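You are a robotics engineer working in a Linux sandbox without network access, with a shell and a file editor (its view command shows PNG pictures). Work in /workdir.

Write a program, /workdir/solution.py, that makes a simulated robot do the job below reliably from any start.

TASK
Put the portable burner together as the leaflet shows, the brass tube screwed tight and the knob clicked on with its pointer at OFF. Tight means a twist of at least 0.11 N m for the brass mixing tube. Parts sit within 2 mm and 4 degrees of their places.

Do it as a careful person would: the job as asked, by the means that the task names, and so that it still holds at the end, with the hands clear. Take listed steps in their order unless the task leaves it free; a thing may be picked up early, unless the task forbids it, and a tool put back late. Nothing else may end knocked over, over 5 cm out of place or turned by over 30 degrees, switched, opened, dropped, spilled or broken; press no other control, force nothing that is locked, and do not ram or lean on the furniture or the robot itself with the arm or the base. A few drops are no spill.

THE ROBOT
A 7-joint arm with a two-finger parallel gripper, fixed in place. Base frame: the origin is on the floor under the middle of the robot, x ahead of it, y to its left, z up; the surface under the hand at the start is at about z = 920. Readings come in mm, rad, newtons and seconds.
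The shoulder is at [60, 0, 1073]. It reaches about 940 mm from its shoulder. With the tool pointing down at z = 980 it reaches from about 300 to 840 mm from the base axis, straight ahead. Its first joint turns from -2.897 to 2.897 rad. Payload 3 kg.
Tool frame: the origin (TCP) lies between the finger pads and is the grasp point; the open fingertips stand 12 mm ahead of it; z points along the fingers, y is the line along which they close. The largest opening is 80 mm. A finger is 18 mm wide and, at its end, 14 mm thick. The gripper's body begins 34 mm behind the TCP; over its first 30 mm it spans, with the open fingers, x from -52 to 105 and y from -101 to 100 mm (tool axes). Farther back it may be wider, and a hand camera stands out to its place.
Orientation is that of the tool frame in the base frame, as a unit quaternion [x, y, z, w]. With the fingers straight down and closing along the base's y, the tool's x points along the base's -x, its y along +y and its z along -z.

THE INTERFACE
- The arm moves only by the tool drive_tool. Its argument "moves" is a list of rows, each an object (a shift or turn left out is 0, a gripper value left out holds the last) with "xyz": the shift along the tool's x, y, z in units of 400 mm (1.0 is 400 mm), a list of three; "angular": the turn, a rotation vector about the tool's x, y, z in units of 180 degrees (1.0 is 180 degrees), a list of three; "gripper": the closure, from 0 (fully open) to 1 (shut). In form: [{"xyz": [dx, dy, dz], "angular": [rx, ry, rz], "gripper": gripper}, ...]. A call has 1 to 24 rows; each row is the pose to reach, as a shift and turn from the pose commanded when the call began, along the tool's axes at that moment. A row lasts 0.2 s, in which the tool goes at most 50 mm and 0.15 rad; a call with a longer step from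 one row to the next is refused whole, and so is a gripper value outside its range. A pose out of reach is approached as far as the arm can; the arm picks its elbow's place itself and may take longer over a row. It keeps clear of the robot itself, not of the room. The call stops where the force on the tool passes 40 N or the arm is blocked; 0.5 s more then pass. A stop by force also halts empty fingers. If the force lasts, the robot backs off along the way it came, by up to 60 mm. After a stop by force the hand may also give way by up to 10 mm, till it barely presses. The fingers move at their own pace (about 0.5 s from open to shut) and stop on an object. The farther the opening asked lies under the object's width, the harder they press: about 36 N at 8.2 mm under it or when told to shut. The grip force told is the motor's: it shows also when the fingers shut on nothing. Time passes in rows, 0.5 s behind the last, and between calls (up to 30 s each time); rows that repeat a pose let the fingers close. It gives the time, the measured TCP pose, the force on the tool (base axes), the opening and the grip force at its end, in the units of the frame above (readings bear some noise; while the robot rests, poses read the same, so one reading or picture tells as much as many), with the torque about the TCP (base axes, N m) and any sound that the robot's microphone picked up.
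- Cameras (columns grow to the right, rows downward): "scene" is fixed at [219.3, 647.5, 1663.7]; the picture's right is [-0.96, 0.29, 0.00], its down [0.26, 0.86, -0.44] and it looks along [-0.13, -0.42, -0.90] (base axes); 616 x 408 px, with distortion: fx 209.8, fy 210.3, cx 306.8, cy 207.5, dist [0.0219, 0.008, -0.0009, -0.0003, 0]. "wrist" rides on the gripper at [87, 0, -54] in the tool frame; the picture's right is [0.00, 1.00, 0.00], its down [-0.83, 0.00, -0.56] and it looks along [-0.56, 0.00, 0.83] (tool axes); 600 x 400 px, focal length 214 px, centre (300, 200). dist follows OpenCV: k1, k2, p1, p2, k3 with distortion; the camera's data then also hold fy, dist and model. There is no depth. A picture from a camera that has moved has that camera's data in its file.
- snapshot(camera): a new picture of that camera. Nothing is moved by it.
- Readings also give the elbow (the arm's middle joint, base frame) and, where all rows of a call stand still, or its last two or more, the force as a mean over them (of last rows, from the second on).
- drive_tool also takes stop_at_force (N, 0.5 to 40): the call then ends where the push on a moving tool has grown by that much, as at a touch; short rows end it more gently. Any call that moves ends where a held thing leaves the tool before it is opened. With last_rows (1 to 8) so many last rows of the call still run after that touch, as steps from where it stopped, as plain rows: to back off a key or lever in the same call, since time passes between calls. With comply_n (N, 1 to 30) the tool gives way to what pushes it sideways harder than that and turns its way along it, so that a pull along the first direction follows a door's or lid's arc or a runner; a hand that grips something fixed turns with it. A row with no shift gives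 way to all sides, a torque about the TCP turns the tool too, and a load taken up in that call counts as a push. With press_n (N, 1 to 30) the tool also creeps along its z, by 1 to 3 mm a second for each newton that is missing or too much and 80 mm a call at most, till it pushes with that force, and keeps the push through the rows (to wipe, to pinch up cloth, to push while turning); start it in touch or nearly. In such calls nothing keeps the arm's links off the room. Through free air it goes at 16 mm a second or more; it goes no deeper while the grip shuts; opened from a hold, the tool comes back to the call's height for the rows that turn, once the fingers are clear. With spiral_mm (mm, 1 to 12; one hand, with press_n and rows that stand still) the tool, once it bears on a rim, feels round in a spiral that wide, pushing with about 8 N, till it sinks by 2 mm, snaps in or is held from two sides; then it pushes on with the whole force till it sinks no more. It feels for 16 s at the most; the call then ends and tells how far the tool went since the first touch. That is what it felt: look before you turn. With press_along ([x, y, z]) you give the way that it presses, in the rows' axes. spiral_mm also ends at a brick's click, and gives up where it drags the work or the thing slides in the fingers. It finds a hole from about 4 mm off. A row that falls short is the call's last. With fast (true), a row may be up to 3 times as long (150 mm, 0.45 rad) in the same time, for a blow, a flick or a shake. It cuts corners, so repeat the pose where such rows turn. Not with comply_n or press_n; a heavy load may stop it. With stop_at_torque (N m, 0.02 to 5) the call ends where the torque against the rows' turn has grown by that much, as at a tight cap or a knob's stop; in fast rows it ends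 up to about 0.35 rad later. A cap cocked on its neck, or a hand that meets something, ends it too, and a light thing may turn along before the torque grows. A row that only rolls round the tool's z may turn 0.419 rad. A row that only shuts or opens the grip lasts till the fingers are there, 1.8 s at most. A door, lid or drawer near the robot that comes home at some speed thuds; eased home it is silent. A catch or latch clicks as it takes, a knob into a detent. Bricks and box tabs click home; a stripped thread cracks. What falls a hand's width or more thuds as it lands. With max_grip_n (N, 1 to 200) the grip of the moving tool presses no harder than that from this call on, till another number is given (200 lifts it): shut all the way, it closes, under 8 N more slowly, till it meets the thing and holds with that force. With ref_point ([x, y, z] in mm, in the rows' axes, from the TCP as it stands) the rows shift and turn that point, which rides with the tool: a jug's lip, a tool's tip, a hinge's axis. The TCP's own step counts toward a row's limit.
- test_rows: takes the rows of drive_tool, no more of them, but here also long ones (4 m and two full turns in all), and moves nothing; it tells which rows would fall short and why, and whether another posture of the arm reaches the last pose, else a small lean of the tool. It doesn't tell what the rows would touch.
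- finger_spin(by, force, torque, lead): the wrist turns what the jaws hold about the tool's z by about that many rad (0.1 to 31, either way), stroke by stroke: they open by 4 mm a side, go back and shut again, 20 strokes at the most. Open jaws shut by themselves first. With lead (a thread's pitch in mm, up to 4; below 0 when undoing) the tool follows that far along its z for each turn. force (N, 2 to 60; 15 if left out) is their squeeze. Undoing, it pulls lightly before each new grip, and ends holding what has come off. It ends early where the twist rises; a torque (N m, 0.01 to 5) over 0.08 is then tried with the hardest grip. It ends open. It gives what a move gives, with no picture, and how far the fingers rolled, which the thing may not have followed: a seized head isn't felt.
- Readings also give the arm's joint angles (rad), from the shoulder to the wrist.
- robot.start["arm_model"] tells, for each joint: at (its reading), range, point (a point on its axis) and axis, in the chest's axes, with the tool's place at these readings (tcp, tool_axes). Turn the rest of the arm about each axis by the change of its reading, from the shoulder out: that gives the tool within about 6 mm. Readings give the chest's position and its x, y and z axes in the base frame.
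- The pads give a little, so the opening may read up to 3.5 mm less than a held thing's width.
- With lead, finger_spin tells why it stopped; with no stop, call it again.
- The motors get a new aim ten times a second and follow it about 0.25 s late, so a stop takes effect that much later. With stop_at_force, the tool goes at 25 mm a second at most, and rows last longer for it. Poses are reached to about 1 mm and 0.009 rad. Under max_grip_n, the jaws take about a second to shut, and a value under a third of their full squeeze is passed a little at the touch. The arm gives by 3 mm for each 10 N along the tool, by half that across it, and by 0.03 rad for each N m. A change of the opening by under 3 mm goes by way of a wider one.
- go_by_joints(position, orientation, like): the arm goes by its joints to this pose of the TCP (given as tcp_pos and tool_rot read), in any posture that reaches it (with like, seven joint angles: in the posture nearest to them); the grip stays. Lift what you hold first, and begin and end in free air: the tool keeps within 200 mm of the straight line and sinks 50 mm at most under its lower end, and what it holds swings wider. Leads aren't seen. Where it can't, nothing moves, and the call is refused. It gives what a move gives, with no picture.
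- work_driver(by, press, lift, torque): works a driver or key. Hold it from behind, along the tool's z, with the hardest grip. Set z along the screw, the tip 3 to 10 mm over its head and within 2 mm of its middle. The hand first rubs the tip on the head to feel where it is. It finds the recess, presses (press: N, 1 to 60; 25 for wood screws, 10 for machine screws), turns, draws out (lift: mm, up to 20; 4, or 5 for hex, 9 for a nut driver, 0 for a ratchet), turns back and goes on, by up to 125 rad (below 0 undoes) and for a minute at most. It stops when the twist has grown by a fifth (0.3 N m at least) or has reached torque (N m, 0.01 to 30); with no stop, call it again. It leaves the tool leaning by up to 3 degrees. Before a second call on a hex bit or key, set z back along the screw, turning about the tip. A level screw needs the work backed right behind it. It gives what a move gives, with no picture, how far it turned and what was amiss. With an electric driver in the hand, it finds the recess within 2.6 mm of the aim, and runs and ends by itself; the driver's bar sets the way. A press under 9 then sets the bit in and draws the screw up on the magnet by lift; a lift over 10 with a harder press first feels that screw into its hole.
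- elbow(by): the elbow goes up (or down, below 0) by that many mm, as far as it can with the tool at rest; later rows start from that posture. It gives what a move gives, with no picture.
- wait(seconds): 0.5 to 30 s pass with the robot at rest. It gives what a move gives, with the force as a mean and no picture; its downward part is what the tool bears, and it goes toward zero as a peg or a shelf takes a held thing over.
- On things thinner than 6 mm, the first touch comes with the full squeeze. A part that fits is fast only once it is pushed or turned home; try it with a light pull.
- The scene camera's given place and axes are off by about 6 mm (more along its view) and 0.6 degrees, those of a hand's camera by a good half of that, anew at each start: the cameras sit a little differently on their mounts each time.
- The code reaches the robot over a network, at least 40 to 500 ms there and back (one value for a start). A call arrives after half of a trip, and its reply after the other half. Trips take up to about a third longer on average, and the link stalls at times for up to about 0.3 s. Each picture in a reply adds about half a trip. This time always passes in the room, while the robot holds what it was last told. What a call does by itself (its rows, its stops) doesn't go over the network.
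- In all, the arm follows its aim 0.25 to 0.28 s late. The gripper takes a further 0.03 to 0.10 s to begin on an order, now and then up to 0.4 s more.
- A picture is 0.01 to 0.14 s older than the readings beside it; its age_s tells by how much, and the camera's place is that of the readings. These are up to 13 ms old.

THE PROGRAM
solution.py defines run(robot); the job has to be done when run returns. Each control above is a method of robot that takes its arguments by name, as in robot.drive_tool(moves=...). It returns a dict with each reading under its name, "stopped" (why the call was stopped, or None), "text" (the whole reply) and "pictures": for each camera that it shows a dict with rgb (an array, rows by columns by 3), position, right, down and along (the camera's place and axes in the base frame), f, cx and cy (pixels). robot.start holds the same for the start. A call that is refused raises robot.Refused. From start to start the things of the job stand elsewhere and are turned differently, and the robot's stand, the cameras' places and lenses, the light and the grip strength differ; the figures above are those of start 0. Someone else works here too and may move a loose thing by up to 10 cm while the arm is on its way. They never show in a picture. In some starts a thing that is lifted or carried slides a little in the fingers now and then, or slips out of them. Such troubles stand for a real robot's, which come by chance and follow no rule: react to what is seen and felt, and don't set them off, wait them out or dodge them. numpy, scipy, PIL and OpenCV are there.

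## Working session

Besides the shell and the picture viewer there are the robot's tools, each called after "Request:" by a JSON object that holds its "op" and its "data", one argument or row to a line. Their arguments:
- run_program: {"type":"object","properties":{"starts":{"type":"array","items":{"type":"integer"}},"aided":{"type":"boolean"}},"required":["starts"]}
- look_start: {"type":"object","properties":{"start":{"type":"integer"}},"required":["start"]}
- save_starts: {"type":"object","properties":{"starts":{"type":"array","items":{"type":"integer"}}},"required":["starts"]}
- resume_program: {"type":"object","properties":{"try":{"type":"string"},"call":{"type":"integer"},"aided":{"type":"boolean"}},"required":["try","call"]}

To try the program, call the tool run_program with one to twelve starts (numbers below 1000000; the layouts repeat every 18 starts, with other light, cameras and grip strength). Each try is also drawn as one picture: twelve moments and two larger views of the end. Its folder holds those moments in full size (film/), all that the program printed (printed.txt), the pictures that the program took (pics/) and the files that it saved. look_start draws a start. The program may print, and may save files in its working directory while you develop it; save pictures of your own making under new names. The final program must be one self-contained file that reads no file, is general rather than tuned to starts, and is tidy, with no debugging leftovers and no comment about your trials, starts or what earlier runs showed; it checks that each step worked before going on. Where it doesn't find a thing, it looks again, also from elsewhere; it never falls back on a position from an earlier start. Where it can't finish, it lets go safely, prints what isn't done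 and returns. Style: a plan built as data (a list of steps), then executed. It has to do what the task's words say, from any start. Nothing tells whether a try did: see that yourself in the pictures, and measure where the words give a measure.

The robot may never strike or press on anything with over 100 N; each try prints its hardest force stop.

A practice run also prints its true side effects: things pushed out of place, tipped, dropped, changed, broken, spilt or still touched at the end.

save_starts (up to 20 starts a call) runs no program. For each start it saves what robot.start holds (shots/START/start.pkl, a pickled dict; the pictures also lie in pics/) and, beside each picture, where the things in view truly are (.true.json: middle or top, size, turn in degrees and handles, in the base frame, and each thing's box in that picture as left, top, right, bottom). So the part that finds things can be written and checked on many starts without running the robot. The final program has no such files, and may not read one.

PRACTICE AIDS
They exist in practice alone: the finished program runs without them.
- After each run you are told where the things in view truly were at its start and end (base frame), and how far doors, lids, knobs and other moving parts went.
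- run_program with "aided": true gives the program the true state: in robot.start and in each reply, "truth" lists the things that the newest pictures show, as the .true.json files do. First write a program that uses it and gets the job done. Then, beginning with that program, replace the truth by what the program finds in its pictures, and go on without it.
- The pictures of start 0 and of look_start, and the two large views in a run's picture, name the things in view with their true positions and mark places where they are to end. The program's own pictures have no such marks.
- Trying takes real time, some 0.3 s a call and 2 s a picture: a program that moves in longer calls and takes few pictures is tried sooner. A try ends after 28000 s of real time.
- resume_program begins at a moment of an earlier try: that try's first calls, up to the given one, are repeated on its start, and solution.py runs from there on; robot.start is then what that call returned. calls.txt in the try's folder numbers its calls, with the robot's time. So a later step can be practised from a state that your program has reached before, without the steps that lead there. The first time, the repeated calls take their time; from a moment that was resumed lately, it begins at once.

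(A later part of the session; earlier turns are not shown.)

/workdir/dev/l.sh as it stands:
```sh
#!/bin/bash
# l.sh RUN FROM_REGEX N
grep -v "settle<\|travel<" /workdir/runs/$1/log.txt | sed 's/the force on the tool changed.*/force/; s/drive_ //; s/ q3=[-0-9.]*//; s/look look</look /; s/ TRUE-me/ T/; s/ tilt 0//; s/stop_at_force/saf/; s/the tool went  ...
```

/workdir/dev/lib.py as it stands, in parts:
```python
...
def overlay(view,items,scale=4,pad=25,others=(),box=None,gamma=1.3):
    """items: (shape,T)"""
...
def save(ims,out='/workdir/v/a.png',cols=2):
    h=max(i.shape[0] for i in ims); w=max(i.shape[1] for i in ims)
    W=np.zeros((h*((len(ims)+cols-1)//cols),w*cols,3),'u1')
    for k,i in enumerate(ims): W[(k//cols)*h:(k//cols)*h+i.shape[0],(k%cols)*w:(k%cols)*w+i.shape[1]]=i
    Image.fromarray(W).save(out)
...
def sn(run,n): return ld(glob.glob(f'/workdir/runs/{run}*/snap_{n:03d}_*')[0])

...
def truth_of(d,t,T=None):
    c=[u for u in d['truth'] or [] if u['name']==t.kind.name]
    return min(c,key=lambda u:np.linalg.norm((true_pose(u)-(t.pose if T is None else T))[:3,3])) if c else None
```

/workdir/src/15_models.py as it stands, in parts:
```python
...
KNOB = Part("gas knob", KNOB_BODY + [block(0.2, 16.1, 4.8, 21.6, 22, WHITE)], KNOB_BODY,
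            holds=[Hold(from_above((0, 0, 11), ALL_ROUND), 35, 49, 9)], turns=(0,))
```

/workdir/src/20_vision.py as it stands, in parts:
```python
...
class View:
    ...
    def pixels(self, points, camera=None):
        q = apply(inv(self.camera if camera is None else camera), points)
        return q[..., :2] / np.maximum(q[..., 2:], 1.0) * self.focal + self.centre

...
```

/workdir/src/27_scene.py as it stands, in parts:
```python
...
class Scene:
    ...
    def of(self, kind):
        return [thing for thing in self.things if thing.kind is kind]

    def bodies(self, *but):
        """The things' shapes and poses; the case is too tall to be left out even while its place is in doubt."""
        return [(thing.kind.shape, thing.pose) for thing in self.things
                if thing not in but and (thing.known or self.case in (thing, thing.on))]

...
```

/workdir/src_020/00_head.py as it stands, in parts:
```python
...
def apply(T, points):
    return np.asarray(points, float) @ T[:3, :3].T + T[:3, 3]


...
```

Request:
{"op": "run_program", "data": {
  "starts": [3,21,4,17,0,1,2,5,6,7,9,10],
  "aided": true
}}

```text
start 3: the program ran to its end; ended at 1194 s after 413 calls; force stops 0; side effects: none; picture: runs/022_start3/film.png
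truly, at the start (base frame, mm): portable burner case middle [410.0, 350.0, 957.0], turned -49.0 degrees; drip ring middle [213.0, 479.0, 928.0], turned 51.0 degrees; large burner crown middle [72.0, 569.0, 932.0], turned -38.0 degrees; cap ring middle [2.0, 699.0, 927.0], turned 157.0 degrees; small burner crown middle [633.0, 164.0, 934.0], turned -116.0 degrees; small burner cap middle [458.0, 147.0, 927.0], turned 19.0 degrees; wok support finger middle [671.0, 301.0, 974.0], turned 123.0 degrees; wok support finger middle [716.0, 330.0, 974.0], turned 123.0 degrees; wok support finger middle [731.0, 208.0, 974.0], turned -57.0 degrees; wok support finger middle [777.0, 237.0, 974.0], turned -57.0 degrees; brass mixing tube middle [554.0, 153.0, 934.0], turned -2.0 degrees; gas knob middle [734.0, 93.0, 931.0], turned -79.0 degrees
truly, at the end (base frame, mm): portable burner case middle [409.0, 350.0, 957.0], turned -49.0 degrees; drip ring middle [423.0, 363.0, 986.0], turned 37.0 degrees; large burner crown middle [422.0, 362.0, 994.0], turned -83.0 degrees; cap ring middle [423.0, 362.0, 1007.0], turned 108.0 degrees; small burner crown middle [423.0, 362.0, 1012.0], turned -86.0 degrees; small burner cap middle [422.0, 362.0, 1028.0], turned 9.0 degrees; wok support finger middle [417.0, 283.0, 1020.0], turned -93.0 degrees; wok support finger middle [502.0, 356.0, 1020.0], turned -3.0 degrees; wok support finger middle [343.0, 368.0, 1020.0], turned 176.0 degrees; wok support finger middle [428.0, 442.0, 1020.0], turned 86.0 degrees; gas knob middle [334.0, 285.0, 991.0], turned -41.0 degrees; finger rest middle [724.0, 269.0, 932.0], turned -57.0 degrees
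Trying again: the fingers didn't close on it.
Trying again: it has slipped from the fingers.
Trying again: it is not where it was.
The gas knob may not sit right.
The gas knob may not sit right.
The burner is put together.

start 21: the program ran to its end; ended at 1374 s after 496 calls; force stops 0; side effects: none; picture: runs/022_start21/film.png
truly, at the start (base frame, mm): portable burner case middle [410.0, 350.0, 957.0], turned -49.0 degrees; drip ring middle [214.0, 479.0, 928.0], turned 51.0 degrees; large burner crown middle [72.0, 569.0, 932.0], turned -38.0 degrees; cap ring middle [2.0, 699.0, 927.0], turned 157.0 degrees; small burner crown middle [633.0, 164.0, 934.0], turned -116.0 degrees; small burner cap middle [458.0, 147.0, 927.0], turned 19.0 degrees; wok support finger middle [671.0, 300.0, 974.0], turned 123.0 degrees; wok support finger middle [716.0, 330.0, 974.0], turned 123.0 degrees; wok support finger middle [731.0, 207.0, 974.0], turned -57.0 degrees; wok support finger middle [777.0, 237.0, 974.0], turned -57.0 degrees; brass mixing tube middle [554.0, 152.0, 934.0], turned -2.0 degrees; gas knob middle [734.0, 93.0, 931.0], turned -79.0 degrees
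truly, at the end (base frame, mm): portable burner case middle [409.0, 350.0, 957.0], turned -49.0 degrees; drip ring middle [424.0, 361.0, 986.0], turned 41.0 degrees; large burner crown middle [424.0, 362.0, 994.0], turned -83.0 degrees; cap ring middle [424.0, 362.0, 1007.0], turned 106.0 degrees; small burner crown middle [423.0, 362.0, 1012.0], turned -85.0 degrees; small burner cap middle [423.0, 362.0, 1028.0], turned 9.0 degrees; wok support finger middle [418.0, 282.0, 1020.0], turned -94.0 degrees; wok support finger middle [502.0, 356.0, 1020.0], turned -4.0 degrees; wok support finger middle [344.0, 367.0, 1020.0], turned 176.0 degrees; wok support finger middle [430.0, 441.0, 1020.0], turned 86.0 degrees; gas knob middle [335.0, 285.0, 992.0], turned -49.0 degrees; finger rest middle [723.0, 269.0, 932.0], turned -57.0 degrees
Trying again: stopped in row 3: the held thing left the tool.
Trying again: it can't be gripped as its seat needs.
The burner is put together.

start 4: the program ran to its end; ended at 1365 s after 429 calls; force stops 0; side effects: none; picture: runs/022_start4/film.png
truly, at the start (base frame, mm): portable burner case middle [446.0, 456.0, 957.0], turned -45.0 degrees; drip ring middle [295.0, 617.0, 928.0], turned -38.0 degrees; large burner crown middle [110.0, 667.0, 932.0], turned -37.0 degrees; cap ring middle [91.0, 833.0, 927.0], turned -143.0 degrees; small burner crown middle [650.0, 512.0, 934.0], turned -151.0 degrees; small burner cap middle [739.0, 149.0, 927.0], turned -156.0 degrees; wok support finger middle [623.0, 349.0, 974.0], turned 116.0 degrees; wok support finger middle [672.0, 373.0, 974.0], turned 116.0 degrees; wok support finger middle [673.0, 249.0, 974.0], turned -64.0 degrees; wok support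 finger middle [721.0, 273.0, 974.0], turned -64.0 degrees; brass mixing tube middle [524.0, 249.0, 934.0], turned -156.0 degrees; gas knob middle [676.0, 118.0, 931.0], turned 138.0 degrees; finger rest middle [672.0, 311.0, 932.0], turned -64.0 degrees
truly, at the end (base frame, mm): portable burner case middle [445.0, 455.0, 957.0], turned -45.0 degrees; drip ring middle [459.0, 469.0, 986.0], turned -45.0 degrees; large burner crown middle [458.0, 469.0, 994.0], turned -77.0 degrees; cap ring middle [458.0, 469.0, 1007.0], turned 175.0 degrees; small burner crown middle [458.0, 468.0, 1012.0], turned 84.0 degrees; small burner cap middle [459.0, 468.0, 1028.0], turned -36.0 degrees; wok support finger middle [379.0, 469.0, 1020.0], turned -180.0 degrees; wok support finger middle [537.0, 469.0, 1020.0], turned 0.0 degrees; wok support finger middle [457.0, 389.0, 1020.0], turned -89.0 degrees; wok support finger middle [458.0, 548.0, 1020.0], turned 90.0 degrees; gas knob middle [375.0, 385.0, 991.0], turned -46.0 degrees; finger rest middle [672.0, 311.0, 932.0], turned -63.0 degrees
Trying again: stopped in row 10: the held thing left the tool.
Trying again: stopped in row 9: the held thing left the tool.
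Trying again: stopped in row 1: the held thing left the tool.
Trying again: stopped in row 1: the held thing left the tool.
The burner is put together.

start 17: the program ran to its end; ended at 1256 s after 400 calls; force stops 0; side effects: none; picture: runs/022_start17/film.png
truly, at the start (base frame, mm): portable burner case middle [492.0, -103.0, 957.0], turned -86.0 degrees; drip ring middle [451.0, 137.0, 928.0], turned -87.0 degrees; large burner crown middle [467.0, 314.0, 932.0], turned -124.0 degrees; cap ring middle [408.0, 467.0, 927.0], turned -67.0 degrees; small burner crown middle [403.0, -352.0, 934.0], turned 47.0 degrees; small burner cap middle [731.0, -449.0, 927.0], turned -138.0 degrees; wok support finger middle [541.0, -332.0, 974.0], turned 95.0 degrees; wok support finger middle [595.0, -328.0, 974.0], turned 95.0 degrees; wok support finger middle [551.0, -443.0, 974.0], turned -85.0 degrees; wok support finger middle [604.0, -438.0, 974.0], turned -85.0 degrees; brass mixing tube middle [392.0, -288.0, 934.0], turned 62.0 degrees; gas knob middle [474.0, -480.0, 931.0], turned -83.0 degrees
truly, at the end (base frame, mm): portable burner case middle [492.0, -102.0, 957.0], turned -86.0 degrees; drip ring middle [511.0, -101.0, 986.0], turned -121.0 degrees; large burner crown middle [511.0, -101.0, 994.0], turned -173.0 degrees; cap ring middle [512.0, -102.0, 1007.0], turned -132.0 degrees; small burner crown middle [511.0, -101.0, 1012.0], turned 82.0 degrees; small burner cap middle [511.0, -100.0, 1028.0], turned -73.0 degrees; wok support finger middle [451.0, -49.0, 1020.0], turned 138.0 degrees; wok support finger middle [459.0, -161.0, 1020.0], turned -131.0 degrees; wok support finger middle [570.0, -154.0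, 1020.0], turned -41.0 degrees; wok support finger middle [564.0, -41.0, 1020.0], turned 49.0 degrees; gas knob middle [393.0, -109.0, 991.0], turned -85.0 degrees; finger rest middle [573.0, -385.0, 932.0], turned -85.0 degrees
The burner is put together.

start 0: the program ran to its end; ended at 834 s after 216 calls; force stops 0; side effects: none; picture: runs/022_start0/film.png
truly, at the start (base frame, mm): portable burner case middle [542.0, -50.0, 957.0], turned -83.0 degrees; drip ring middle [543.0, 207.0, 928.0], turned -84.0 degrees; large burner crown middle [496.0, 376.0, 932.0], turned 84.0 degrees; cap ring middle [495.0, 557.0, 927.0], turned 71.0 degrees; small burner crown middle [437.0, -436.0, 934.0], turned 0.0 degrees; small burner cap middle [457.0, -278.0, 927.0], turned -173.0 degrees; wok support finger middle [641.0, -287.0, 974.0], turned 91.0 degrees; wok support finger middle [695.0, -286.0, 974.0], turned 91.0 degrees; wok support finger middle [643.0, -398.0, 974.0], turned -89.0 degrees; wok support finger middle [697.0, -397.0, 974.0], turned -89.0 degrees; brass mixing tube middle [566.0, -389.0, 934.0], turned -72.0 degrees; gas knob middle [505.0, -366.0, 931.0], turned -157.0 degrees; finger rest middle [669.0, -342.0, 932.0], turned -89.0 degrees
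truly, at the end (base frame, mm): portable burner case middle [541.0, -49.0, 957.0], turned -83.0 degrees; drip ring middle [559.0, -46.0, 986.0], turned -119.0 degrees; large burner crown middle [560.0, -46.0, 994.0], turned 37.0 degrees; cap ring middle [561.0, -46.0, 1007.0], turned 11.0 degrees; small burner crown middle [437.0, -436.0, 934.0], turned 0.0 degrees; small burner cap middle [457.0, -278.0, 927.0], turned -173.0 degrees; wok support finger middle [641.0, -287.0, 974.0], turned 91.0 degrees; wok support finger middle [695.0, -286.0, 974.0], turned 91.0 degrees; wok support finger middle [643.0, -398.0, 974.0], turned -89.0 degrees; brass mixing tube middle [559.0, -46.0, 996.0], turned -33.0 degrees; gas knob middle [505.0, -366.0, 931.0], turned -157.0 degrees; finger rest middle [669.0, -342.0, 932.0], turned -89.0 degrees; portable burner leaflet middle [914.0, -226.0, 1053.0], turned -104.0 degrees
Trying again: a part doesn't sit right.
Trying again: the fingers met something.
Trying again: the fingers met something.
Trying again: the fingers met something.
Trying again: a part doesn't sit right.
Trying again: the fingers met something.
Trying again: stopped in row 1: the held thing left the tool.
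Trying again: the fingers met something.
Stopped: too many attempts have failed. Not fitted: cap ring, small burner crown, small burner cap, wok support finger, wok support finger, wok support finger, wok support finger, gas knob.

start 1: the program ran to its end; ended at 1004 s after 297 calls; force stops 0; side effects: none; picture: runs/022_start1/film.png
truly, at the start (base frame, mm): portable burner case middle [438.0, 34.0, 957.0], turned -92.0 degrees; drip ring middle [419.0, 264.0, 928.0], turned -80.0 degrees; large burner crown middle [428.0, 441.0, 932.0], turned 70.0 degrees; cap ring middle [431.0, 574.0, 927.0], turned 6.0 degrees; small burner crown middle [446.0, -144.0, 934.0], turned 121.0 degrees; small burner cap middle [351.0, -272.0, 927.0], turned -118.0 degrees; wok support finger middle [511.0, -173.0, 974.0], turned 90.0 degrees; wok support finger middle [565.0, -173.0, 974.0], turned 90.0 degrees; wok support finger middle [511.0, -284.0, 974.0], turned -90.0 degrees; wok support finger middle [565.0, -284.0, 974.0], turned -90.0 degrees; brass mixing tube middle [361.0, -135.0, 934.0], turned 93.0 degrees; gas knob middle [451.0, -230.0, 931.0], turned -62.0 degrees; finger rest middle [538.0, -229.0, 932.0], turned -90.0 degrees; portable burner leaflet middle [779.0, -136.0, 1053.0], turned -103.0 degrees
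truly, at the end (base frame, mm): portable burner case middle [438.0, 34.0, 957.0], turned -92.0 degrees; drip ring middle [458.0, 34.0, 986.0], turned -93.0 degrees; large burner crown middle [457.0, 34.0, 994.0], turned 25.0 degrees; cap ring middle [458.0, 34.0, 1007.0], turned -44.0 degrees; small burner crown middle [458.0, 33.0, 1012.0], turned -159.0 degrees; small burner cap middle [457.0, 33.0, 1028.0], turned -73.0 degrees; wok support finger middle [355.0, -54.0, 982.0], turned -138.0 degrees; wok support finger middle [565.0, -173.0, 974.0], turned 90.0 degrees; wok support finger middle [511.0, -284.0, 974.0], turned -90.0 degrees; wok support finger middle [565.0, -284.0, 974.0], turned -90.0 degrees; gas knob middle [451.0, -230.0, 931.0], turned -62.0 degrees; finger rest middle [538.0, -229.0, 932.0], turned -90.0 degrees
Trying again: the fingers didn't close on it.
Trying again: the fingers didn't close on it.
Trying again: the fingers didn't close on it.
Trying again: the fingers didn't close on it.
Trying again: the fingers didn't close on it.
Trying again: the fingers didn't close on it.
Trying again: the fingers didn't close on it.
Trying again: the fingers didn't close on it.
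Stopped: too many attempts have failed. Not fitted: wok support finger, wok support finger, wok support finger, wok support finger, gas knob.

start 2: the program ran to its end; ended at 1325 s after 430 calls; force stops 0; side effects: none; picture: runs/022_start2/film.png
truly, at the start (base frame, mm): portable burner case middle [505.0, 52.0, 957.0], turned -85.0 degrees; drip ring middle [437.0, 278.0, 928.0], turned -88.0 degrees; large burner crown middle [437.0, 434.0, 932.0], turned -76.0 degrees; cap ring middle [429.0, 580.0, 927.0], turned 100.0 degrees; small burner crown middle [745.0, -241.0, 934.0], turned -150.0 degrees; small burner cap middle [376.0, -228.0, 927.0], turned 143.0 degrees; wok support finger middle [556.0, -194.0, 974.0], turned 98.0 degrees; wok support finger middle [610.0, -187.0, 974.0], turned 98.0 degrees; wok support finger middle [571.0, -304.0, 974.0], turned -82.0 degrees; wok support finger middle [625.0, -297.0, 974.0], turned -82.0 degrees; brass mixing tube middle [440.0, -134.0, 934.0], turned -80.0 degrees; gas knob middle [491.0, -243.0, 931.0], turned 166.0 degrees; finger rest middle [591.0, -245.0, 932.0], turned -82.0 degrees
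truly, at the end (base frame, mm): portable burner case middle [505.0, 52.0, 957.0], turned -85.0 degrees; drip ring middle [524.0, 54.0, 986.0], turned -103.0 degrees; large burner crown middle [523.0, 53.0, 994.0], turned -115.0 degrees; cap ring middle [523.0, 54.0, 1007.0], turned 49.0 degrees; small burner crown middle [524.0, 53.0, 1012.0], turned -93.0 degrees; small burner cap middle [524.0, 54.0, 1028.0], turned -176.0 degrees; wok support finger middle [470.0, -5.0, 1020.0], turned -130.0 degrees; wok support finger middle [462.0, 105.0, 1020.0], turned 139.0 degrees; wok support finger middle [584.0, 3.0, 1020.0], turned -40.0 degrees; wok support finger middle [575.0, 115.0, 1020.0], turned 50.0 degrees; gas knob middle [406.0, 44.0, 991.0], turned -85.0 degrees; finger rest middle [591.0, -245.0, 932.0], turned -82.0 degrees
The burner is put together.

start 5: the program ran to its end; ended at 1264 s after 447 calls; force stops 0; side effects: none; picture: runs/022_start5/film.png
truly, at the start (base frame, mm): portable burner case middle [601.0, 0.0, 957.0], turned -90.0 degrees; drip ring middle [547.0, 224.0, 928.0], turned -98.0 degrees; large burner crown middle [560.0, 399.0, 932.0], turned -76.0 degrees; cap ring middle [619.0, 545.0, 927.0], turned 145.0 degrees; small burner crown middle [609.0, -344.0, 934.0], turned -76.0 degrees; small burner cap middle [595.0, -208.0, 927.0], turned -105.0 degrees; wok support finger middle [732.0, -211.0, 974.0], turned 83.0 degrees; wok support finger middle [785.0, -217.0, 974.0], turned 83.0 degrees; wok support finger middle [719.0, -321.0, 974.0], turned -97.0 degrees; wok support finger middle [773.0, -327.0, 974.0], turned -97.0 degrees; brass mixing tube middle [483.0, -180.0, 934.0], turned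 -135.0 degrees; gas knob middle [662.0, -281.0, 931.0], turned 3.0 degrees
truly, at the end (base frame, mm): portable burner case middle [601.0, -1.0, 957.0], turned -90.0 degrees; drip ring middle [620.0, -1.0, 986.0], turned -108.0 degrees; large burner crown middle [620.0, -1.0, 994.0], turned -111.0 degrees; cap ring middle [620.0, 0.0, 1007.0], turned 95.0 degrees; small burner crown middle [620.0, 0.0, 1012.0], turned -46.0 degrees; small burner cap middle [621.0, 0.0, 1028.0], turned -130.0 degrees; wok support finger middle [564.0, -57.0, 1020.0], turned -135.0 degrees; wok support finger middle [564.0, 56.0, 1020.0], turned 135.0 degrees; wok support finger middle [677.0, -57.0, 1020.0], turned -45.0 degrees; wok support finger middle [677.0, 56.0, 1020.0], turned 44.0 degrees; gas knob middle [502.0, -1.0, 991.0], turned -91.0 degrees; finger rest middle [752.0, -269.0, 932.0], turned -97.0 degrees; portable burner leaflet middle [974.0, -180.0, 1053.0], turned -102.0 degrees
Trying again: the case doesn't fit its pictures.
The burner is put together.

start 6: the simulator could not run this start; take another

start 7: the program ran to its end; ended at 1031 s after 315 calls; force stops 0; side effects: none; picture: runs/022_start7/film.png
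truly, at the start (base frame, mm): portable burner case middle [520.0, -3.0, 957.0], turned -88.0 degrees; drip ring middle [457.0, 234.0, 928.0], turned -14.0 degrees; large burner crown middle [400.0, 410.0, 932.0], turned -12.0 degrees; cap ring middle [478.0, 558.0, 927.0], turned -150.0 degrees; small burner crown middle [698.0, -82.0, 934.0], turned 155.0 degrees; small burner cap middle [704.0, -297.0, 927.0], turned -62.0 degrees; wok support finger middle [517.0, -203.0, 974.0], turned 102.0 degrees; wok support finger middle [570.0, -192.0, 974.0], turned 102.0 degrees; wok support finger middle [541.0, -312.0, 974.0], turned -78.0 degrees; wok support finger middle [593.0, -300.0, 974.0], turned -78.0 degrees; brass mixing tube middle [461.0, -187.0, 934.0], turned -100.0 degrees; gas knob middle [448.0, -277.0, 931.0], turned 123.0 degrees; finger rest middle [555.0, -252.0, 932.0], turned -78.0 degrees
truly, at the end (base frame, mm): portable burner case middle [519.0, -3.0, 957.0], turned -88.0 degrees; drip ring middle [538.0, -3.0, 986.0], turned -58.0 degrees; large burner crown middle [538.0, -2.0, 994.0], turned -62.0 degrees; cap ring middle [537.0, -2.0, 1007.0], turned 156.0 degrees; small burner crown middle [539.0, -1.0, 1012.0], turned 179.0 degrees; small burner cap middle [539.0, -1.0, 1028.0], turned -2.0 degrees; wok support finger middle [427.0, -78.0, 982.0], turned -119.0 degrees; wok support finger middle [570.0, -192.0, 974.0], turned 102.0 degrees; wok support finger middle [541.0, -312.0, 974.0], turned -78.0 degrees; wok support finger middle [593.0, -300.0, 974.0], turned -78.0 degrees; gas knob middle [448.0, -277.0, 931.0], turned 123.0 degrees; finger rest middle [555.0, -252.0, 932.0], turned -78.0 degrees
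Trying again: it is not where it was.
Trying again: the fingers didn't close on it.
Trying again: the fingers didn't close on it.
Trying again: the fingers didn't close on it.
Trying again: the fingers didn't close on it.
Trying again: the fingers didn't close on it.
Trying again: the fingers didn't close on it.
Trying again: the fingers didn't close on it.
Trying again: the fingers didn't close on it.
Stopped: too many attempts have failed. Not fitted: wok support finger, wok support finger, wok support finger, wok support finger, gas knob.

start 9: the program ran to its end; ended at 1259 s after 408 calls; force stops 0; side effects: none; picture: runs/022_start9/film.png
truly, at the start (base frame, mm): portable burner case middle [585.0, 1.0, 957.0], turned -93.0 degrees; drip ring middle [536.0, 263.0, 928.0], turned -87.0 degrees; large burner crown middle [564.0, 418.0, 932.0], turned -98.0 degrees; cap ring middle [527.0, 623.0, 927.0], turned -16.0 degrees; small burner crown middle [480.0, -229.0, 934.0], turned 70.0 degrees; small burner cap middle [768.0, -288.0, 927.0], turned -9.0 degrees; wok support finger middle [653.0, -200.0, 974.0], turned 90.0 degrees; wok support finger middle [707.0, -200.0, 974.0], turned 90.0 degrees; wok support finger middle [653.0, -310.0, 974.0], turned -90.0 degrees; wok support finger middle [707.0, -310.0, 974.0], turned -90.0 degrees; brass mixing tube middle [530.0, -177.0, 934.0], turned 157.0 degrees; gas knob middle [597.0, -243.0, 931.0], turned -69.0 degrees
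truly, at the end (base frame, mm): portable burner case middle [585.0, 1.0, 957.0], turned -93.0 degrees; drip ring middle [604.0, -1.0, 986.0], turned -106.0 degrees; large burner crown middle [604.0, 1.0, 994.0], turned -137.0 degrees; cap ring middle [603.0, 0.0, 1007.0], turned -71.0 degrees; small burner crown middle [604.0, -1.0, 1012.0], turned 85.0 degrees; small burner cap middle [604.0, -1.0, 1028.0], turned 51.0 degrees; wok support finger middle [544.0, -54.0, 1020.0], turned -138.0 degrees; wok support finger middle [551.0, 58.0, 1020.0], turned 132.0 degrees; wok support finger middle [656.0, -59.0, 1020.0], turned -48.0 degrees; wok support finger middle [663.0, 52.0, 1020.0], turned 42.0 degrees; gas knob middle [486.0, 6.0, 991.0], turned -94.0 degrees; finger rest middle [679.0, -257.0, 932.0], turned -90.0 degrees; portable burner leaflet middle [930.0, -214.0, 1053.0], turned -88.0 degrees
Trying again: stopped in row 14: the held thing left the tool.
The burner is put together.

start 10: the program ran to its end; ended at 1252 s after 402 calls; force stops 0; side effects: none; picture: runs/022_start10/film.png
truly, at the start (base frame, mm): portable burner case middle [436.0, 386.0, 957.0], turned -45.0 degrees; drip ring middle [199.0, 468.0, 928.0], turned -46.0 degrees; large burner crown middle [100.0, 627.0, 932.0], turned 157.0 degrees; cap ring middle [-8.0, 748.0, 927.0], turned 44.0 degrees; small burner crown middle [562.0, 86.0, 934.0], turned 90.0 degrees; small burner cap middle [688.0, 60.0, 927.0], turned 122.0 degrees; wok support finger middle [630.0, 302.0, 974.0], turned 106.0 degrees; wok support finger middle [682.0, 317.0, 974.0], turned 106.0 degrees; wok support finger middle [661.0, 195.0, 974.0], turned -74.0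 degrees; wok support finger middle [713.0, 210.0, 974.0], turned -74.0 degrees; brass mixing tube middle [574.0, 172.0, 934.0], turned 26.0 degrees; gas knob middle [619.0, 48.0, 931.0], turned 134.0 degrees
truly, at the end (base frame, mm): portable burner case middle [436.0, 386.0, 957.0], turned -45.0 degrees; drip ring middle [449.0, 400.0, 986.0], turned -60.0 degrees; large burner crown middle [449.0, 399.0, 994.0], turned 116.0 degrees; cap ring middle [448.0, 399.0, 1007.0], turned -1.0 degrees; small burner crown middle [449.0, 400.0, 1012.0], turned 160.0 degrees; small burner cap middle [449.0, 400.0, 1028.0], turned -127.0 degrees; wok support finger middle [449.0, 320.0, 1020.0], turned -89.0 degrees; wok support finger middle [528.0, 400.0, 1020.0], turned 1.0 degrees; wok support finger middle [369.0, 400.0, 1020.0], turned -179.0 degrees; wok support finger middle [449.0, 480.0, 1020.0], turned 90.0 degrees; gas knob middle [366.0, 316.0, 991.0], turned -45.0 degrees; finger rest middle [672.0, 256.0, 932.0], turned -74.0 degrees; portable burner leaflet middle [771.0, 467.0, 1053.0], turned -47.0 degrees
The burner is put together.
```

```bash
cd /workdir; dev/l.sh 022_start0 "===== cap ring" 110 165
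```

```text
===== cap ring
 82 look approach<pick_up
 judge cap ring [494.7 557.8] moved 1.0 share 0.86/210 T [ 0.3 -0.8 0. ] yaw 154
 grasp cost 9.0 lean 0 wrist 42 width 21.2 cpu 125
 83 334.1 pick_up<fit_part n7 p=[531. 560. 979.5] F=[-0.2 -0.5 -0.1] gap=36.3 
 84 look pick_up<fit_part
 judge cap ring [494.8 557.7] moved 0.9 share 0.80/209 T [ 0.2 -0.7 0. ] yaw 154
 85 336.6 pick_up<fit_part n5 p=[533.7 557.6 959. ] F=[-0.1 -0.4 0.6] gap=36.3 
 86 338.8 pick_up<fit_part n7 {'saf': 6} p=[533.6 557.6 937.9] F=[-0.2 0.4 -0.7] gap=36.3 
 89 342.7 open_to<pick_up n1 p=[532.9 558.4 938.9] F=[0.4 0.6 0.5] gap=21.1 
 90 344.9 draw_up<pick_up n6 {'saf': 12} p=[533.5 558.6 959.3] F=[ 0.3 0. -4. ] gap=21.1 
 93 look bring_over<set_down
 hold [-0.5 38.2 18.9] lean [0.2 0. ] fit 0.87/100/1 T [-0.5 -0.4 -0.1] yaw 158
 judge case [560.2 -46.7] moved 0.1 share 0.90/207 T [-0.3 0. 0. ] yaw 0
 94 356.3 set_down<fit_part n7 {'saf': 4} p=[ 580.5 -79.6 1034.7] F=[ 0.4 0.6 -2.3] gap=21.0 
 96 360.4 set_down<fit_part n14 {'saf': 4} p=[ 579.7 -78.7 1023.3] F=[-0.5 0.6 -3.1] gap=21.0 stopped in row 9: force
 97 look check_hold<set_down
 hold [-0.5 38.2 18.9] lean [0.2 0. ] fit 0.74/87/1 T [-0.3 0. -0.3] yaw 158
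 miss [0.1 0.7 4.3] turn [0.1 0.1 0.1]
 98 363.5 press<set_down n8 {'press_n': 7} p=[ 580. -78.8 1018.8] F=[-3.5 0.9 5.6] gap=21.1 
 99 look check_hold<set_down
 hold [-0.5 38.2 18.9] lean [0.2 0. ] fit 0.75/72/1 T [-0.4 0.1 0.2] yaw 158
 miss [ 0.2 0.6 -0.2] turn [0.1 0.1 0.1]
 miss [ 0.2 0.6 -0.2] turn [0.1 0.1 0.1]
100 366.2 open_to<let_go n1 p=[ 580. -78.9 1018.9] F=[ 0.2 1. -0.5] gap=24.5 
101 368.6 withdraw<fit_part n8 p=[ 579.9 -78.1 1055.3] F=[0.9 0.1 0.1] gap=24.5 
102 look fit_part<advance
 judge case [559.6 -46. ] moved 1.0 share 0.90/180 T [-0.7 -0.7 0. ] yaw 0
 SEATED cap ring [-0.8 1.2 0. ] r[0. 0. 0.] share 0.68/115 views 1 T [ 0.4 -1. 0. ] yaw 159 cpu 128
104 look look_at<check_seats
 judge case [559.5 -46.1] moved 0.2 share 0.91/432 T [-0.6 -0.5 0. ] yaw 0
 SEATED cap ring [-1.1 1.2 0. ] r[ 0. 0. -0.] share 0.81/221 views 2 T [ 0.5 -0.9 0. ] yaw 159 cpu 131
106 look look_at<check_seats
 judge case [559.5 -46.1] moved 0.0 share 0.90/651 T [-0.6 -0.6 0. ] yaw 0
 SEATED cap ring [-1.2 1.1 0. ] r[ 0. 0. -0.] share 0.83/331 views 3 T [ 0.5 -0.9 0. ] yaw 159 cpu 134
108 look look_at<check_seats
 judge case [559.4 -46.1] moved 0.0 share 0.90/905 T [-0.6 -0.6 0. ] yaw 0
 SEATED cap ring [-1.1 1.2 0. ] r[0. 0. 0.] share 0.85/448 views 4 T [ 0.6 -0.9 0. ] yaw 159 cpu 138
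SETBACK ("a part doesn't sit right",)
===== cap ring
110 look approach<pick_up
 judge case [559.2 -46. ] moved 0.2 share 0.92/220 T [-0.4 -0.7 0. ] yaw 0
 grasp cost 10.0 lean 0 wrist 40 width 21.2 cpu 147
111 406.3 pick_up<fit_part n4 p=[ 581.2 -78.5 1058.8] F=[-0.3 0. 0.4] gap=36.4 
112 look pick_up<fit_part
 judge cap ring [560.7 -46.2] moved 0.5 share 0.74/113 T [-0.7 -0.8 0. ] yaw 159
113 408.9 pick_up<fit_part n5 p=[ 580.5 -78.9 1038.2] F=[-0.1 0.7 -0.5] gap=36.4 
114 411.2 pick_up<fit_part n7 {'saf': 6} p=[ 580.2 -78.5 1022.9] F=[-0.8 -0.1 1.2] gap=36.4 stopped in row 6: force
SETBACK ('the fingers met something',)
===== cap ring
117 look look_at<find
 search cap ring False
119 look look_at<find
 search cap ring False
121 look look_at<find
 search cap ring False
 FALLEN cap ring True tilts 1 [ 560.3 -46.6 1001.2] r[-0.1 0.2 2.8] T [-0.3 -0.4 -1.2] yaw 8 cpu 188
123 look approach<pick_up
 judge case [559.3 -46.1] moved 0.2 share 0.92/229 T [-0.4 -0.6 0. ] yaw 0
 judge cap ring [560.1 -46.8] moved 0.3 share 0.98/128 T [-0.1 -0.2 -1.2] yaw 8
 grasp cost 38.4 lean 0 wrist 40 width 21.2 cpu 218
124 475.2 pick_up<fit_part n4 p=[ 536.5 -16.1 1060.3] F=[-1.1 -1.1 0.3] gap=36.4 
125 look pick_up<fit_part
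 judge cap ring [559.8 -46.6] moved 0.5 share 0.93/120 T [ 0.2 -0.4 -1.2] yaw 8
126 477.9 pick_up<fit_part n5 p=[ 536.4 -17.3 1040.4] F=[-0.4 -0.6 0.4] gap=36.4 
127 480.2 pick_up<fit_part n7 {'saf': 6} p=[ 536.7 -17. 1022.5] F=[-1.1 0.3 0.9] gap=36.3 stopped in row 7: force
SETBACK ('the fingers met something',)
===== cap ring
130 look look_at<find
 search cap ring False
132 look look_at<find
 search cap ring False
134 look look_at<find
 search cap ring False
 FALLEN cap ring True tilts 1 [ 560.5 -46.5 1001.1] r[ -0.2 -0.3 -83.2] T [-0.5 -0.5 -1.1] yaw 94 cpu 252
136 look approach<pick_up
 judge case [559.5 -46.2] moved 0.1 share 0.93/220 T [-0.7 -0.5 0. ] yaw 0
 judge cap ring [560.3 -46.8] moved 0.4 share 0.85/127 T [-0.3 -0.2 -1.1] yaw 94
 grasp cost 38.4 lean 0 wrist 40 width 21.2 cpu 277
137 545.3 pick_up<fit_part n4 p=[ 580.1 -78.2 1060. ] F=[-0.8 -0.7 -0.3] gap=36.5 
138 look pick_up<fit_part
 judge cap ring [560.2 -47.1] moved 0.6 share 0.95/121 T [-0.2 0.1 -1.1] yaw 94
139 547.9 pick_up<fit_part n5 p=[ 580.2 -78.3 1040.5] F=[-0.2 0.2 -0.6] gap=36.5 
140 550.1 pick_up<fit_part n7 {'saf': 6} p=[ 581.8 -79.5 1022.5] F=[-0.4 0.4 0.7] gap=36.2 stopped in row 7: force
SETBACK ('the fingers met something',)
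===== cap ring
143 look look_at<find
 search cap ring False
145 look look_at<find
 search cap ring False
147 look look_at<find
 search cap ring False
 FALLEN cap ring True tilts 1 [ 560.3 -46.5 1001.4] r[-0.4 0.2 0.9] T [-0.3 -0.5 -1.4] yaw 10 cpu 314
149 look approach<pick_up
 judge case [559.5 -46. ] moved 0.1 share 0.95/221 T [-0.7 -0.7 0. ] yaw 0
 judge cap ring [560.3 -46.7] moved 0.2 share 0.87/127 T [-0.3 -0.3 -1.4] yaw 10
 grasp cost 38.4 lean 0 wrist 40 width 21.2 cpu 342
150 612.8 pick_up<fit_part n4 p=[ 580.6 -80.4 1060.7] F=[-0.6 -0.2 0. ] gap=36.5 
151 look pick_up<fit_part
 judge cap ring [560. -47.] moved 0.6 share 0.92/122 T [ 0. 0. -1.4] yaw 10
152 615.5 pick_up<fit_part n5 p=[ 579.6 -79. 1040.6] F=[-0.3 0.4 -0.3] gap=36.5 
153 617.7 pick_up<fit_part n7 {'saf': 6} p=[ 579.8 -79.8 1022.6] F=[-1.8 -1.5 4.5] gap=36.4 
156 621.4 open_to<pick_up n1 p=[ 580.1 -78.8 1022.2] F=[1.3 0.7 5.8] gap=21.3 
157 623.4 draw_up<pick_up n5 {'saf': 12} p=[ 579.7 -79. 1039.6] F=[ 0.8 0.1 -3.5] gap=21.3 
161 look bring_over<set_down
 hold [ 0.8 38.2 20.7] lean [-0.1 0. ] fit 0.90/97/1 T [ 0.2 0.4 -2.8] yaw 159 tilt 1
 judge case [559.6 -45.9] moved 0.2 share 0.92/178 T [-0.7 -0.7 0. ] yaw 0
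162 631.4 set_down<fit_part n7 {'saf': 4} p=[ 580.4 -78.1 1036.7] F=[-0.1 0.2 -2.7] gap=21.3 
163 634.4 set_down<fit_part n14 {'saf': 4} p=[ 580.4 -78.3 1022.4] F=[ 0. -0.3 -2. ] gap=21.3 stopped in row 11: force
164 look check_hold<set_down
```

```bash
cd /workdir; dev/l.sh 022_start3 "===== gas knob" 50 175; echo; grep -h "SEATED gas\|grasp cost" runs/022_start21/log.txt | tail -4
```

```text
===== gas knob
356 look approach<pick_up
 judge finger rest [723.6 269.9] moved 1.5 share 0.97/68 T [ 0.4 -0.9 0. ] yaw -0
 judge gas knob [734.1 92.9] moved 0.8 share 1.00/88 T [-0.1 0.1 0. ] yaw -0
 grasp cost 19.0 lean 25 wrist -14 width 35 cpu 589
357 1046.0 pick_up<fit_part n6 p=[730.7 92.5 985.7] F=[ 0.1 -0.5 0.4] gap=49.0 
358 look pick_up<fit_part
 MOVED gas knob [734.0, 93.0, 931.0] -> [779.0, 137.0, 931.0] yaw -79.0 -71.0
 judge gas knob [735. 93.5] moved 0.6 share 0.03/94 T [44. 43.5 0. ] yaw -98
SETBACK ('it is not where it was',)
===== gas knob
362 look look_at<find
 MOVED gas knob [779.0, 137.0, 931.0] -> [785.0, 143.0, 931.0] yaw -71.0 -71.0
 search gas knob True [785.1 142.9] T [-0.1 0.1 0. ] yaw 0
364 look approach<pick_up
 judge finger rest [723.9 267.8] moved 0.7 share 0.69/55 T [0.1 1.2 0. ] yaw 0
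 judge gas knob [784.9 142.8] moved 0.2 share 0.93/89 T [0.1 0.2 0. ] yaw 1
 grasp cost 26.8 lean 0 wrist -57 width 35 stop cpu 644
365 1088.6 pick_up<fit_part n7 p=[786.3 141.1 983.7] F=[-0.1 -0.2 0.6] gap=49.0 
366 look pick_up<fit_part
 judge gas knob [784.9 142.3] moved 0.7 share 1.00/101 T [0.1 0.7 0. ] yaw 3
367 1090.4 pick_up<fit_part n5 p=[784.4 142.3 962.8] F=[-0.6 0.3 -0.9] gap=49.0 
368 1092.4 pick_up<fit_part n7 {'saf': 6} p=[784.9 142.6 943.6] F=[-0.3 0.2 0.5] gap=49.0 
369 1093.4 open_to<pick_up n1 p=[784.9 142.6 943.5] F=[ 0.9 -0.9 -0.5] gap=34.9 
370 1095.2 draw_up<pick_up n6 {'saf': 12} p=[784.8 142.5 962.4] F=[ 0.5 -0.4 0.1] gap=34.9 
374 look bring_over<put_aside
 hold [-0.2 0. 23.5] lean [-0.1 0. ] T [ 0.5 -0.8 -0.4] yaw 15
375 1107.8 put_aside<fit_part n7 {'saf': 4} p=[ 72. 569.7 960.9] F=[-0.7 0.1 0. ] gap=34.6 
376 1110.8 put_aside<fit_part n16 {'saf': 3} p=[ 71.3 569.5 943.7] F=[ 0. -1.2 0.4] gap=34.6 stopped in row 12: force
377 1111.8 open_to<let_go n1 p=[ 70.6 570.2 943.5] F=[-0.5 0. 0. ] gap=43.5 
378 1113.8 withdraw<put_aside n7 p=[ 71.3 569.8 983.7] F=[ 0.3 -0.6 0.6] gap=43.5 
381 look approach<pick_up
 MOVED gas knob [71.0, 568.0, 971.0] -> [71.0, 569.0, 931.0] yaw 75.0 75.0
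 judge gas knob [ 70.6 569.3] moved 0.6 share 1.00/90 T [ 0.4 -0.3 0. ] yaw 0
 grasp cost 10.0 lean 5 wrist 61 width 35 cpu 649
382 1124.5 pick_up<fit_part n6 p=[ 73.5 568.9 983.1] F=[ 0.7 -0.4 0.6] gap=48.8 
383 look pick_up<fit_part
 judge gas knob [ 70.1 569.4] moved 1.0 share 0.96/105 T [ 0.9 -0.4 0. ] yaw 2
384 1126.3 pick_up<fit_part n5 p=[ 70.4 569.1 963.8] F=[0.8 0. 0. ] gap=48.8 
385 1128.3 pick_up<fit_part n7 {'saf': 6} p=[ 71. 568.4 943.6] F=[ 0.1 -0.4 -0.4] gap=48.8 
387 1130.7 open_to<pick_up n1 p=[ 71. 568.4 943.7] F=[ 0.2 -0.4 0.3] gap=34.8 
388 1132.6 draw_up<pick_up n6 {'saf': 12} p=[ 70.6 568.6 964.3] F=[ 0.3 0.2 -0.4] gap=34.8 
392 look bring_over<set_down
 hold [ 0.9 0. 23.7] lean [-5.1 0. ] T [-0.1 0.2 -0.6] yaw 8
 judge case [423. 362.5] moved 0.5 share 0.95/74 T [ 0.4 -0. 0. ] yaw 0
393 1143.8 set_down<fit_part n7 {'saf': 4} p=[ 332.6 284.7 1020.2] F=[ 0.4 -0.5 -0.2] gap=34.6 
394 1145.4 set_down<fit_part n14 {'saf': 4} p=[ 332.9 285.6 1015.6] F=[-0.3 -0.7 0.2] gap=34.6 stopped in row 5: force
 miss [ 0.4 0.7 11.9] turn [-0.3 -0.1 0.1]
395 1148.0 press<click_on n10 {'press_n': 11} p=[ 333.6 285. 1004. ] F=[ 0. -5.8 11.6] gap=34.6 heard: snap
 miss [1.1 0.1 0.3] turn [-0.1 -0.2 -0. ]

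    grasp cost 18.0 lean 25 wrist -15 width 35  cpu 744
    SEATED gas knob [ 2.1 -1.6  0. ] r[ 0.   0.  -1.9] share 0.70/93 views 1 TRUE-me [ 1.2 -0.8  1. ] yaw 0 tilt 0 cpu 747
    SEATED gas knob [-0.1 -0.4  0. ] r[0.  0.  0.9] share 0.59/177 views 2 TRUE-me [1. 0. 1.] yaw 0 tilt 0 cpu 749
    SEATED gas knob [-0.1 -0.1  0. ] r[ 0.   0.  -0.2] share 0.85/176 views 2 TRUE-me [1. 0. 1.] yaw 0 tilt 0 cpu 754
```

```bash
cd /workdir; for f in runs/0{18,19,20,22}*/log.txt; do awk -v n=$(basename $(dirname $f)) '/===== gas knob/{k=1} k&&/judge gas knob/{j=$0; sub(/.*yaw /,"",j); sub(/ tilt.*/,"",j)} k&&/^    hold/{h=$0; sub(/.*yaw /,"",h); sub(/ tilt /,"t",h); o=o" "j">"h} k&&/SEATED gas/{s=$0; sub(/.*yaw /,"",s); sub(/ tilt.*/,"",s)} END{if(o)printf "%s:%s =%s; ", substr(n,2,2) substr(n,10), o, s}' $f; done; echo; dev/l.sh 022_start3 "^395" 30 175
```

```text
1836: -2>-1t0 -2>-1t0 -2>-1t0 =-2; 1840: -2>-3t0 -2>-3t0 0>-0t0 0>0t0 0>0t0 =0; 1843: -1>-1t0 -1>-0t0 -1>-0t0 =-1; 1844: -1>-0t0 -1>-0t0 -1>-1t0 =-0; 1845: -1>-1t0 -1>-1t0 -1>-1t0 =-1; 1848: -1>-1t0 -1>-2t0 -1>-2t0 =-2; 1849: -1>-0t0 -1>-1t0 -1>-1t0 =-1; 1851: 2>1t0 2>1t1 2>1t0 =1; 1853: 3>3t0 3>3t0 -1>-1t0 -1>-2t0 -1>-2t0 =-2; 1939: 1>1t0 -1>-2t0 =-2; 1951: -0>-1t0 =-1; 1957: 2>1t0 0>0t0 =0; 1963: -0>0t0 =0; 2041: 2>3t0 -2>-1t0 =-1; 2058: -2>-2t0 -1>0t0 =0; 2059: 3>3t0 -1>-1t0 =-1; 2060: 1>1t0 =1; 2061: 1>1t0 =1; 2062: -1>-0t0 =-0; 2064: -1>-0t0 =-0; 2066: 1>1t1 =1; 2067: -0>-0t0 =-0; 2071: 2>2t0 -2>-2t0 =-2; 2210: -1>-1t0 =-0; 2217: 1>2t0 2>2t0 =1; 222: -1>0t0 =0; 2221: 1>1t0 =0; 223: 3>15t0 2>8t0 =8; 224: -1>-1t0 =-1; 225: -2>-1t0 =-1; 229: -1>-0t0 =-1; 
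395 1148.0 press<click_on n10 {'press_n': 11} p=[ 333.6 285. 1004. ] F=[ 0. -5.8 11.6] gap=34.6 heard: snap
 miss [1.1 0.1 0.3] turn [-0.1 -0.2 -0. ]
396 1150.2 click_on<fit_part n8 p=[ 333.6 285. 1004. ] F=[ 2.2 -3.3 1.8] gap=34.6 
397 1151.3 click_on<fit_part n9 {'saf': 3} p=[ 333.6 285. 1004. ] F=[ 3. -1.8 0.1] gap=34.6 stopped in row 3: force
398 1152.7 open_to<let_go n1 p=[ 333.6 285. 1004. ] F=[-0.2 0.4 0. ] gap=44.2 
399 1154.7 withdraw<fit_part n7 p=[ 332. 285.5 1044.3] F=[ 1. -0.5 0.3] gap=44.2 
400 look fit_part<advance
 MOVED gas knob [333.0, 283.0, 1030.0] -> [334.0, 285.0, 991.0] yaw -41.0 -41.0
 judge case [422.9 362.1] moved 0.3 share 0.96/73 T [0.4 0.3 0. ] yaw 0
 SEATED gas knob [-0.1 -0.5 0. ] r[0. 0. 6.3] share 0.78/108 views 1 T [ 0.7 -0.5 0. ] yaw 8 cpu 651
402 look look_at<check_seats
 judge case [422.8 362.3] moved 0.2 share 0.99/264 T [0.5 0.2 0. ] yaw 0
 SEATED gas knob [-0.2 -0.1 0. ] r[0. 0. 6.5] share 0.85/192 views 2 T [ 0.5 -0.2 0. ] yaw 8 cpu 653
404 look look_at<check_seats
 judge case [422.7 362.3] moved 0.1 share 0.99/414 T [0.6 0.2 0. ] yaw 0
 SEATED gas knob [-0.3 0. 0. ] r[0. 0. 6.4] share 0.84/279 views 3 T [ 0.5 -0.1 0. ] yaw 8 cpu 656
406 look look_at<check_seats
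 judge case [422.7 362.3] moved 0.0 share 0.99/620 T [0.6 0.2 0. ] yaw 0
 SEATED gas knob [-0.2 0.1 0. ] r[0. 0. 6.3] share 0.85/377 views 4 T [ 0.5 -0. 0. ] yaw 8 cpu 660
408 look look_at<check_seats
410 look look_at<check_seats
 judge case [422.7 362.4] moved 0.2 share 1.00/330 T [0.7 0. 0. ] yaw 0
 SEATED small burner cap [-0.6 1.4 0. ] r[0. 0. 0.] share 0.60/98 views 2 T [-0.7 -0.4 0. ] yaw -77 cpu 664
 SEATED wok support finger [0.2 0.1 0.3] r[0.1 0.1 1. ] share 0.86/191 views 2 T [0.5 0. 0. ] yaw 1 cpu 664
 SEATED wok support finger [ 0.5 -0.9 -0.1] r[-0.6 -0.2 -0.4] share 0.89/198 views 2 T [-0.2 -0.2 0. ] yaw 0 cpu 665
 SEATED wok support finger [0.1 0.2 0.1] r[ 0. -0.1 1.1] share 0.89/157 views 2 T [-0.1 -0.3 0. ] yaw 1 cpu 665
 SEATED wok support finger [ 1. 0.1 -0.1] r[-0.2 -0.2 -0.2] share 0.92/76 views 2 T [-0.5 0.1 0. ] yaw 0 cpu 665
 SEATED gas knob [-0.4 0. 0. ] r[0. 0. 7.5] share 0.93/171 views 2 T [ 0.5 -0.2 0. ] yaw 8 cpu 665
412 look look_at<check_seats
 judge case [422.7 362.2] moved 0.2 share 1.00/535 T [0.6 0.2 0. ] yaw 0
```

```bash
cd /workdir; export OMP_NUM_THREADS=1 OPENBLAS_NUM_THREADS=1
cat > /tmp/a.py <<'E'
exec(open('/workdir/dev/lib.py').read())
ims=[]
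for run,n in (('022_start3',366),('022_start3',374),('022_start3',383),('022_start3',392)):
    d=sn(run,n); v=d['view']; S=d['scene']; h=S.of(KNOB)[0]; print(truth_of(d,h))
    p=v.pixels(apply(h.pose,(0,0,15))); box=np.r_[p-(70,60),p+(70,60)].astype(int)
    ims.append(overlay(v,[(h.kind.shape,h.pose)],box=box,scale=2.6,others=S.bodies(h)))
save(ims,cols=4)
E
python3 /tmp/a.py
```

```text
{'name': 'gas knob', 'centre': [785.0, 143.0, 931.0], 'size': [36.0, 36.0, 22.0], 'yaw': -71.0, 'tilt': 0, 'foot_top_z': [920.0, 942.0]}
{'name': 'gas knob', 'centre': [71.0, 568.0, 971.0], 'size': [36.0, 36.0, 22.0], 'yaw': 75.0, 'tilt': 0, 'foot_top_z': [960.0, 982.0]}
{'name': 'gas knob', 'centre': [71.0, 569.0, 931.0], 'size': [36.0, 36.0, 22.0], 'yaw': 75.0, 'tilt': 0, 'foot_top_z': [920.0, 942.0]}
{'name': 'gas knob', 'centre': [333.0, 283.0, 1030.0], 'size': [36.0, 36.0, 22.0], 'yaw': -41.0, 'tilt': 0, 'foot_top_z': [1019.0, 1041.0]}
```

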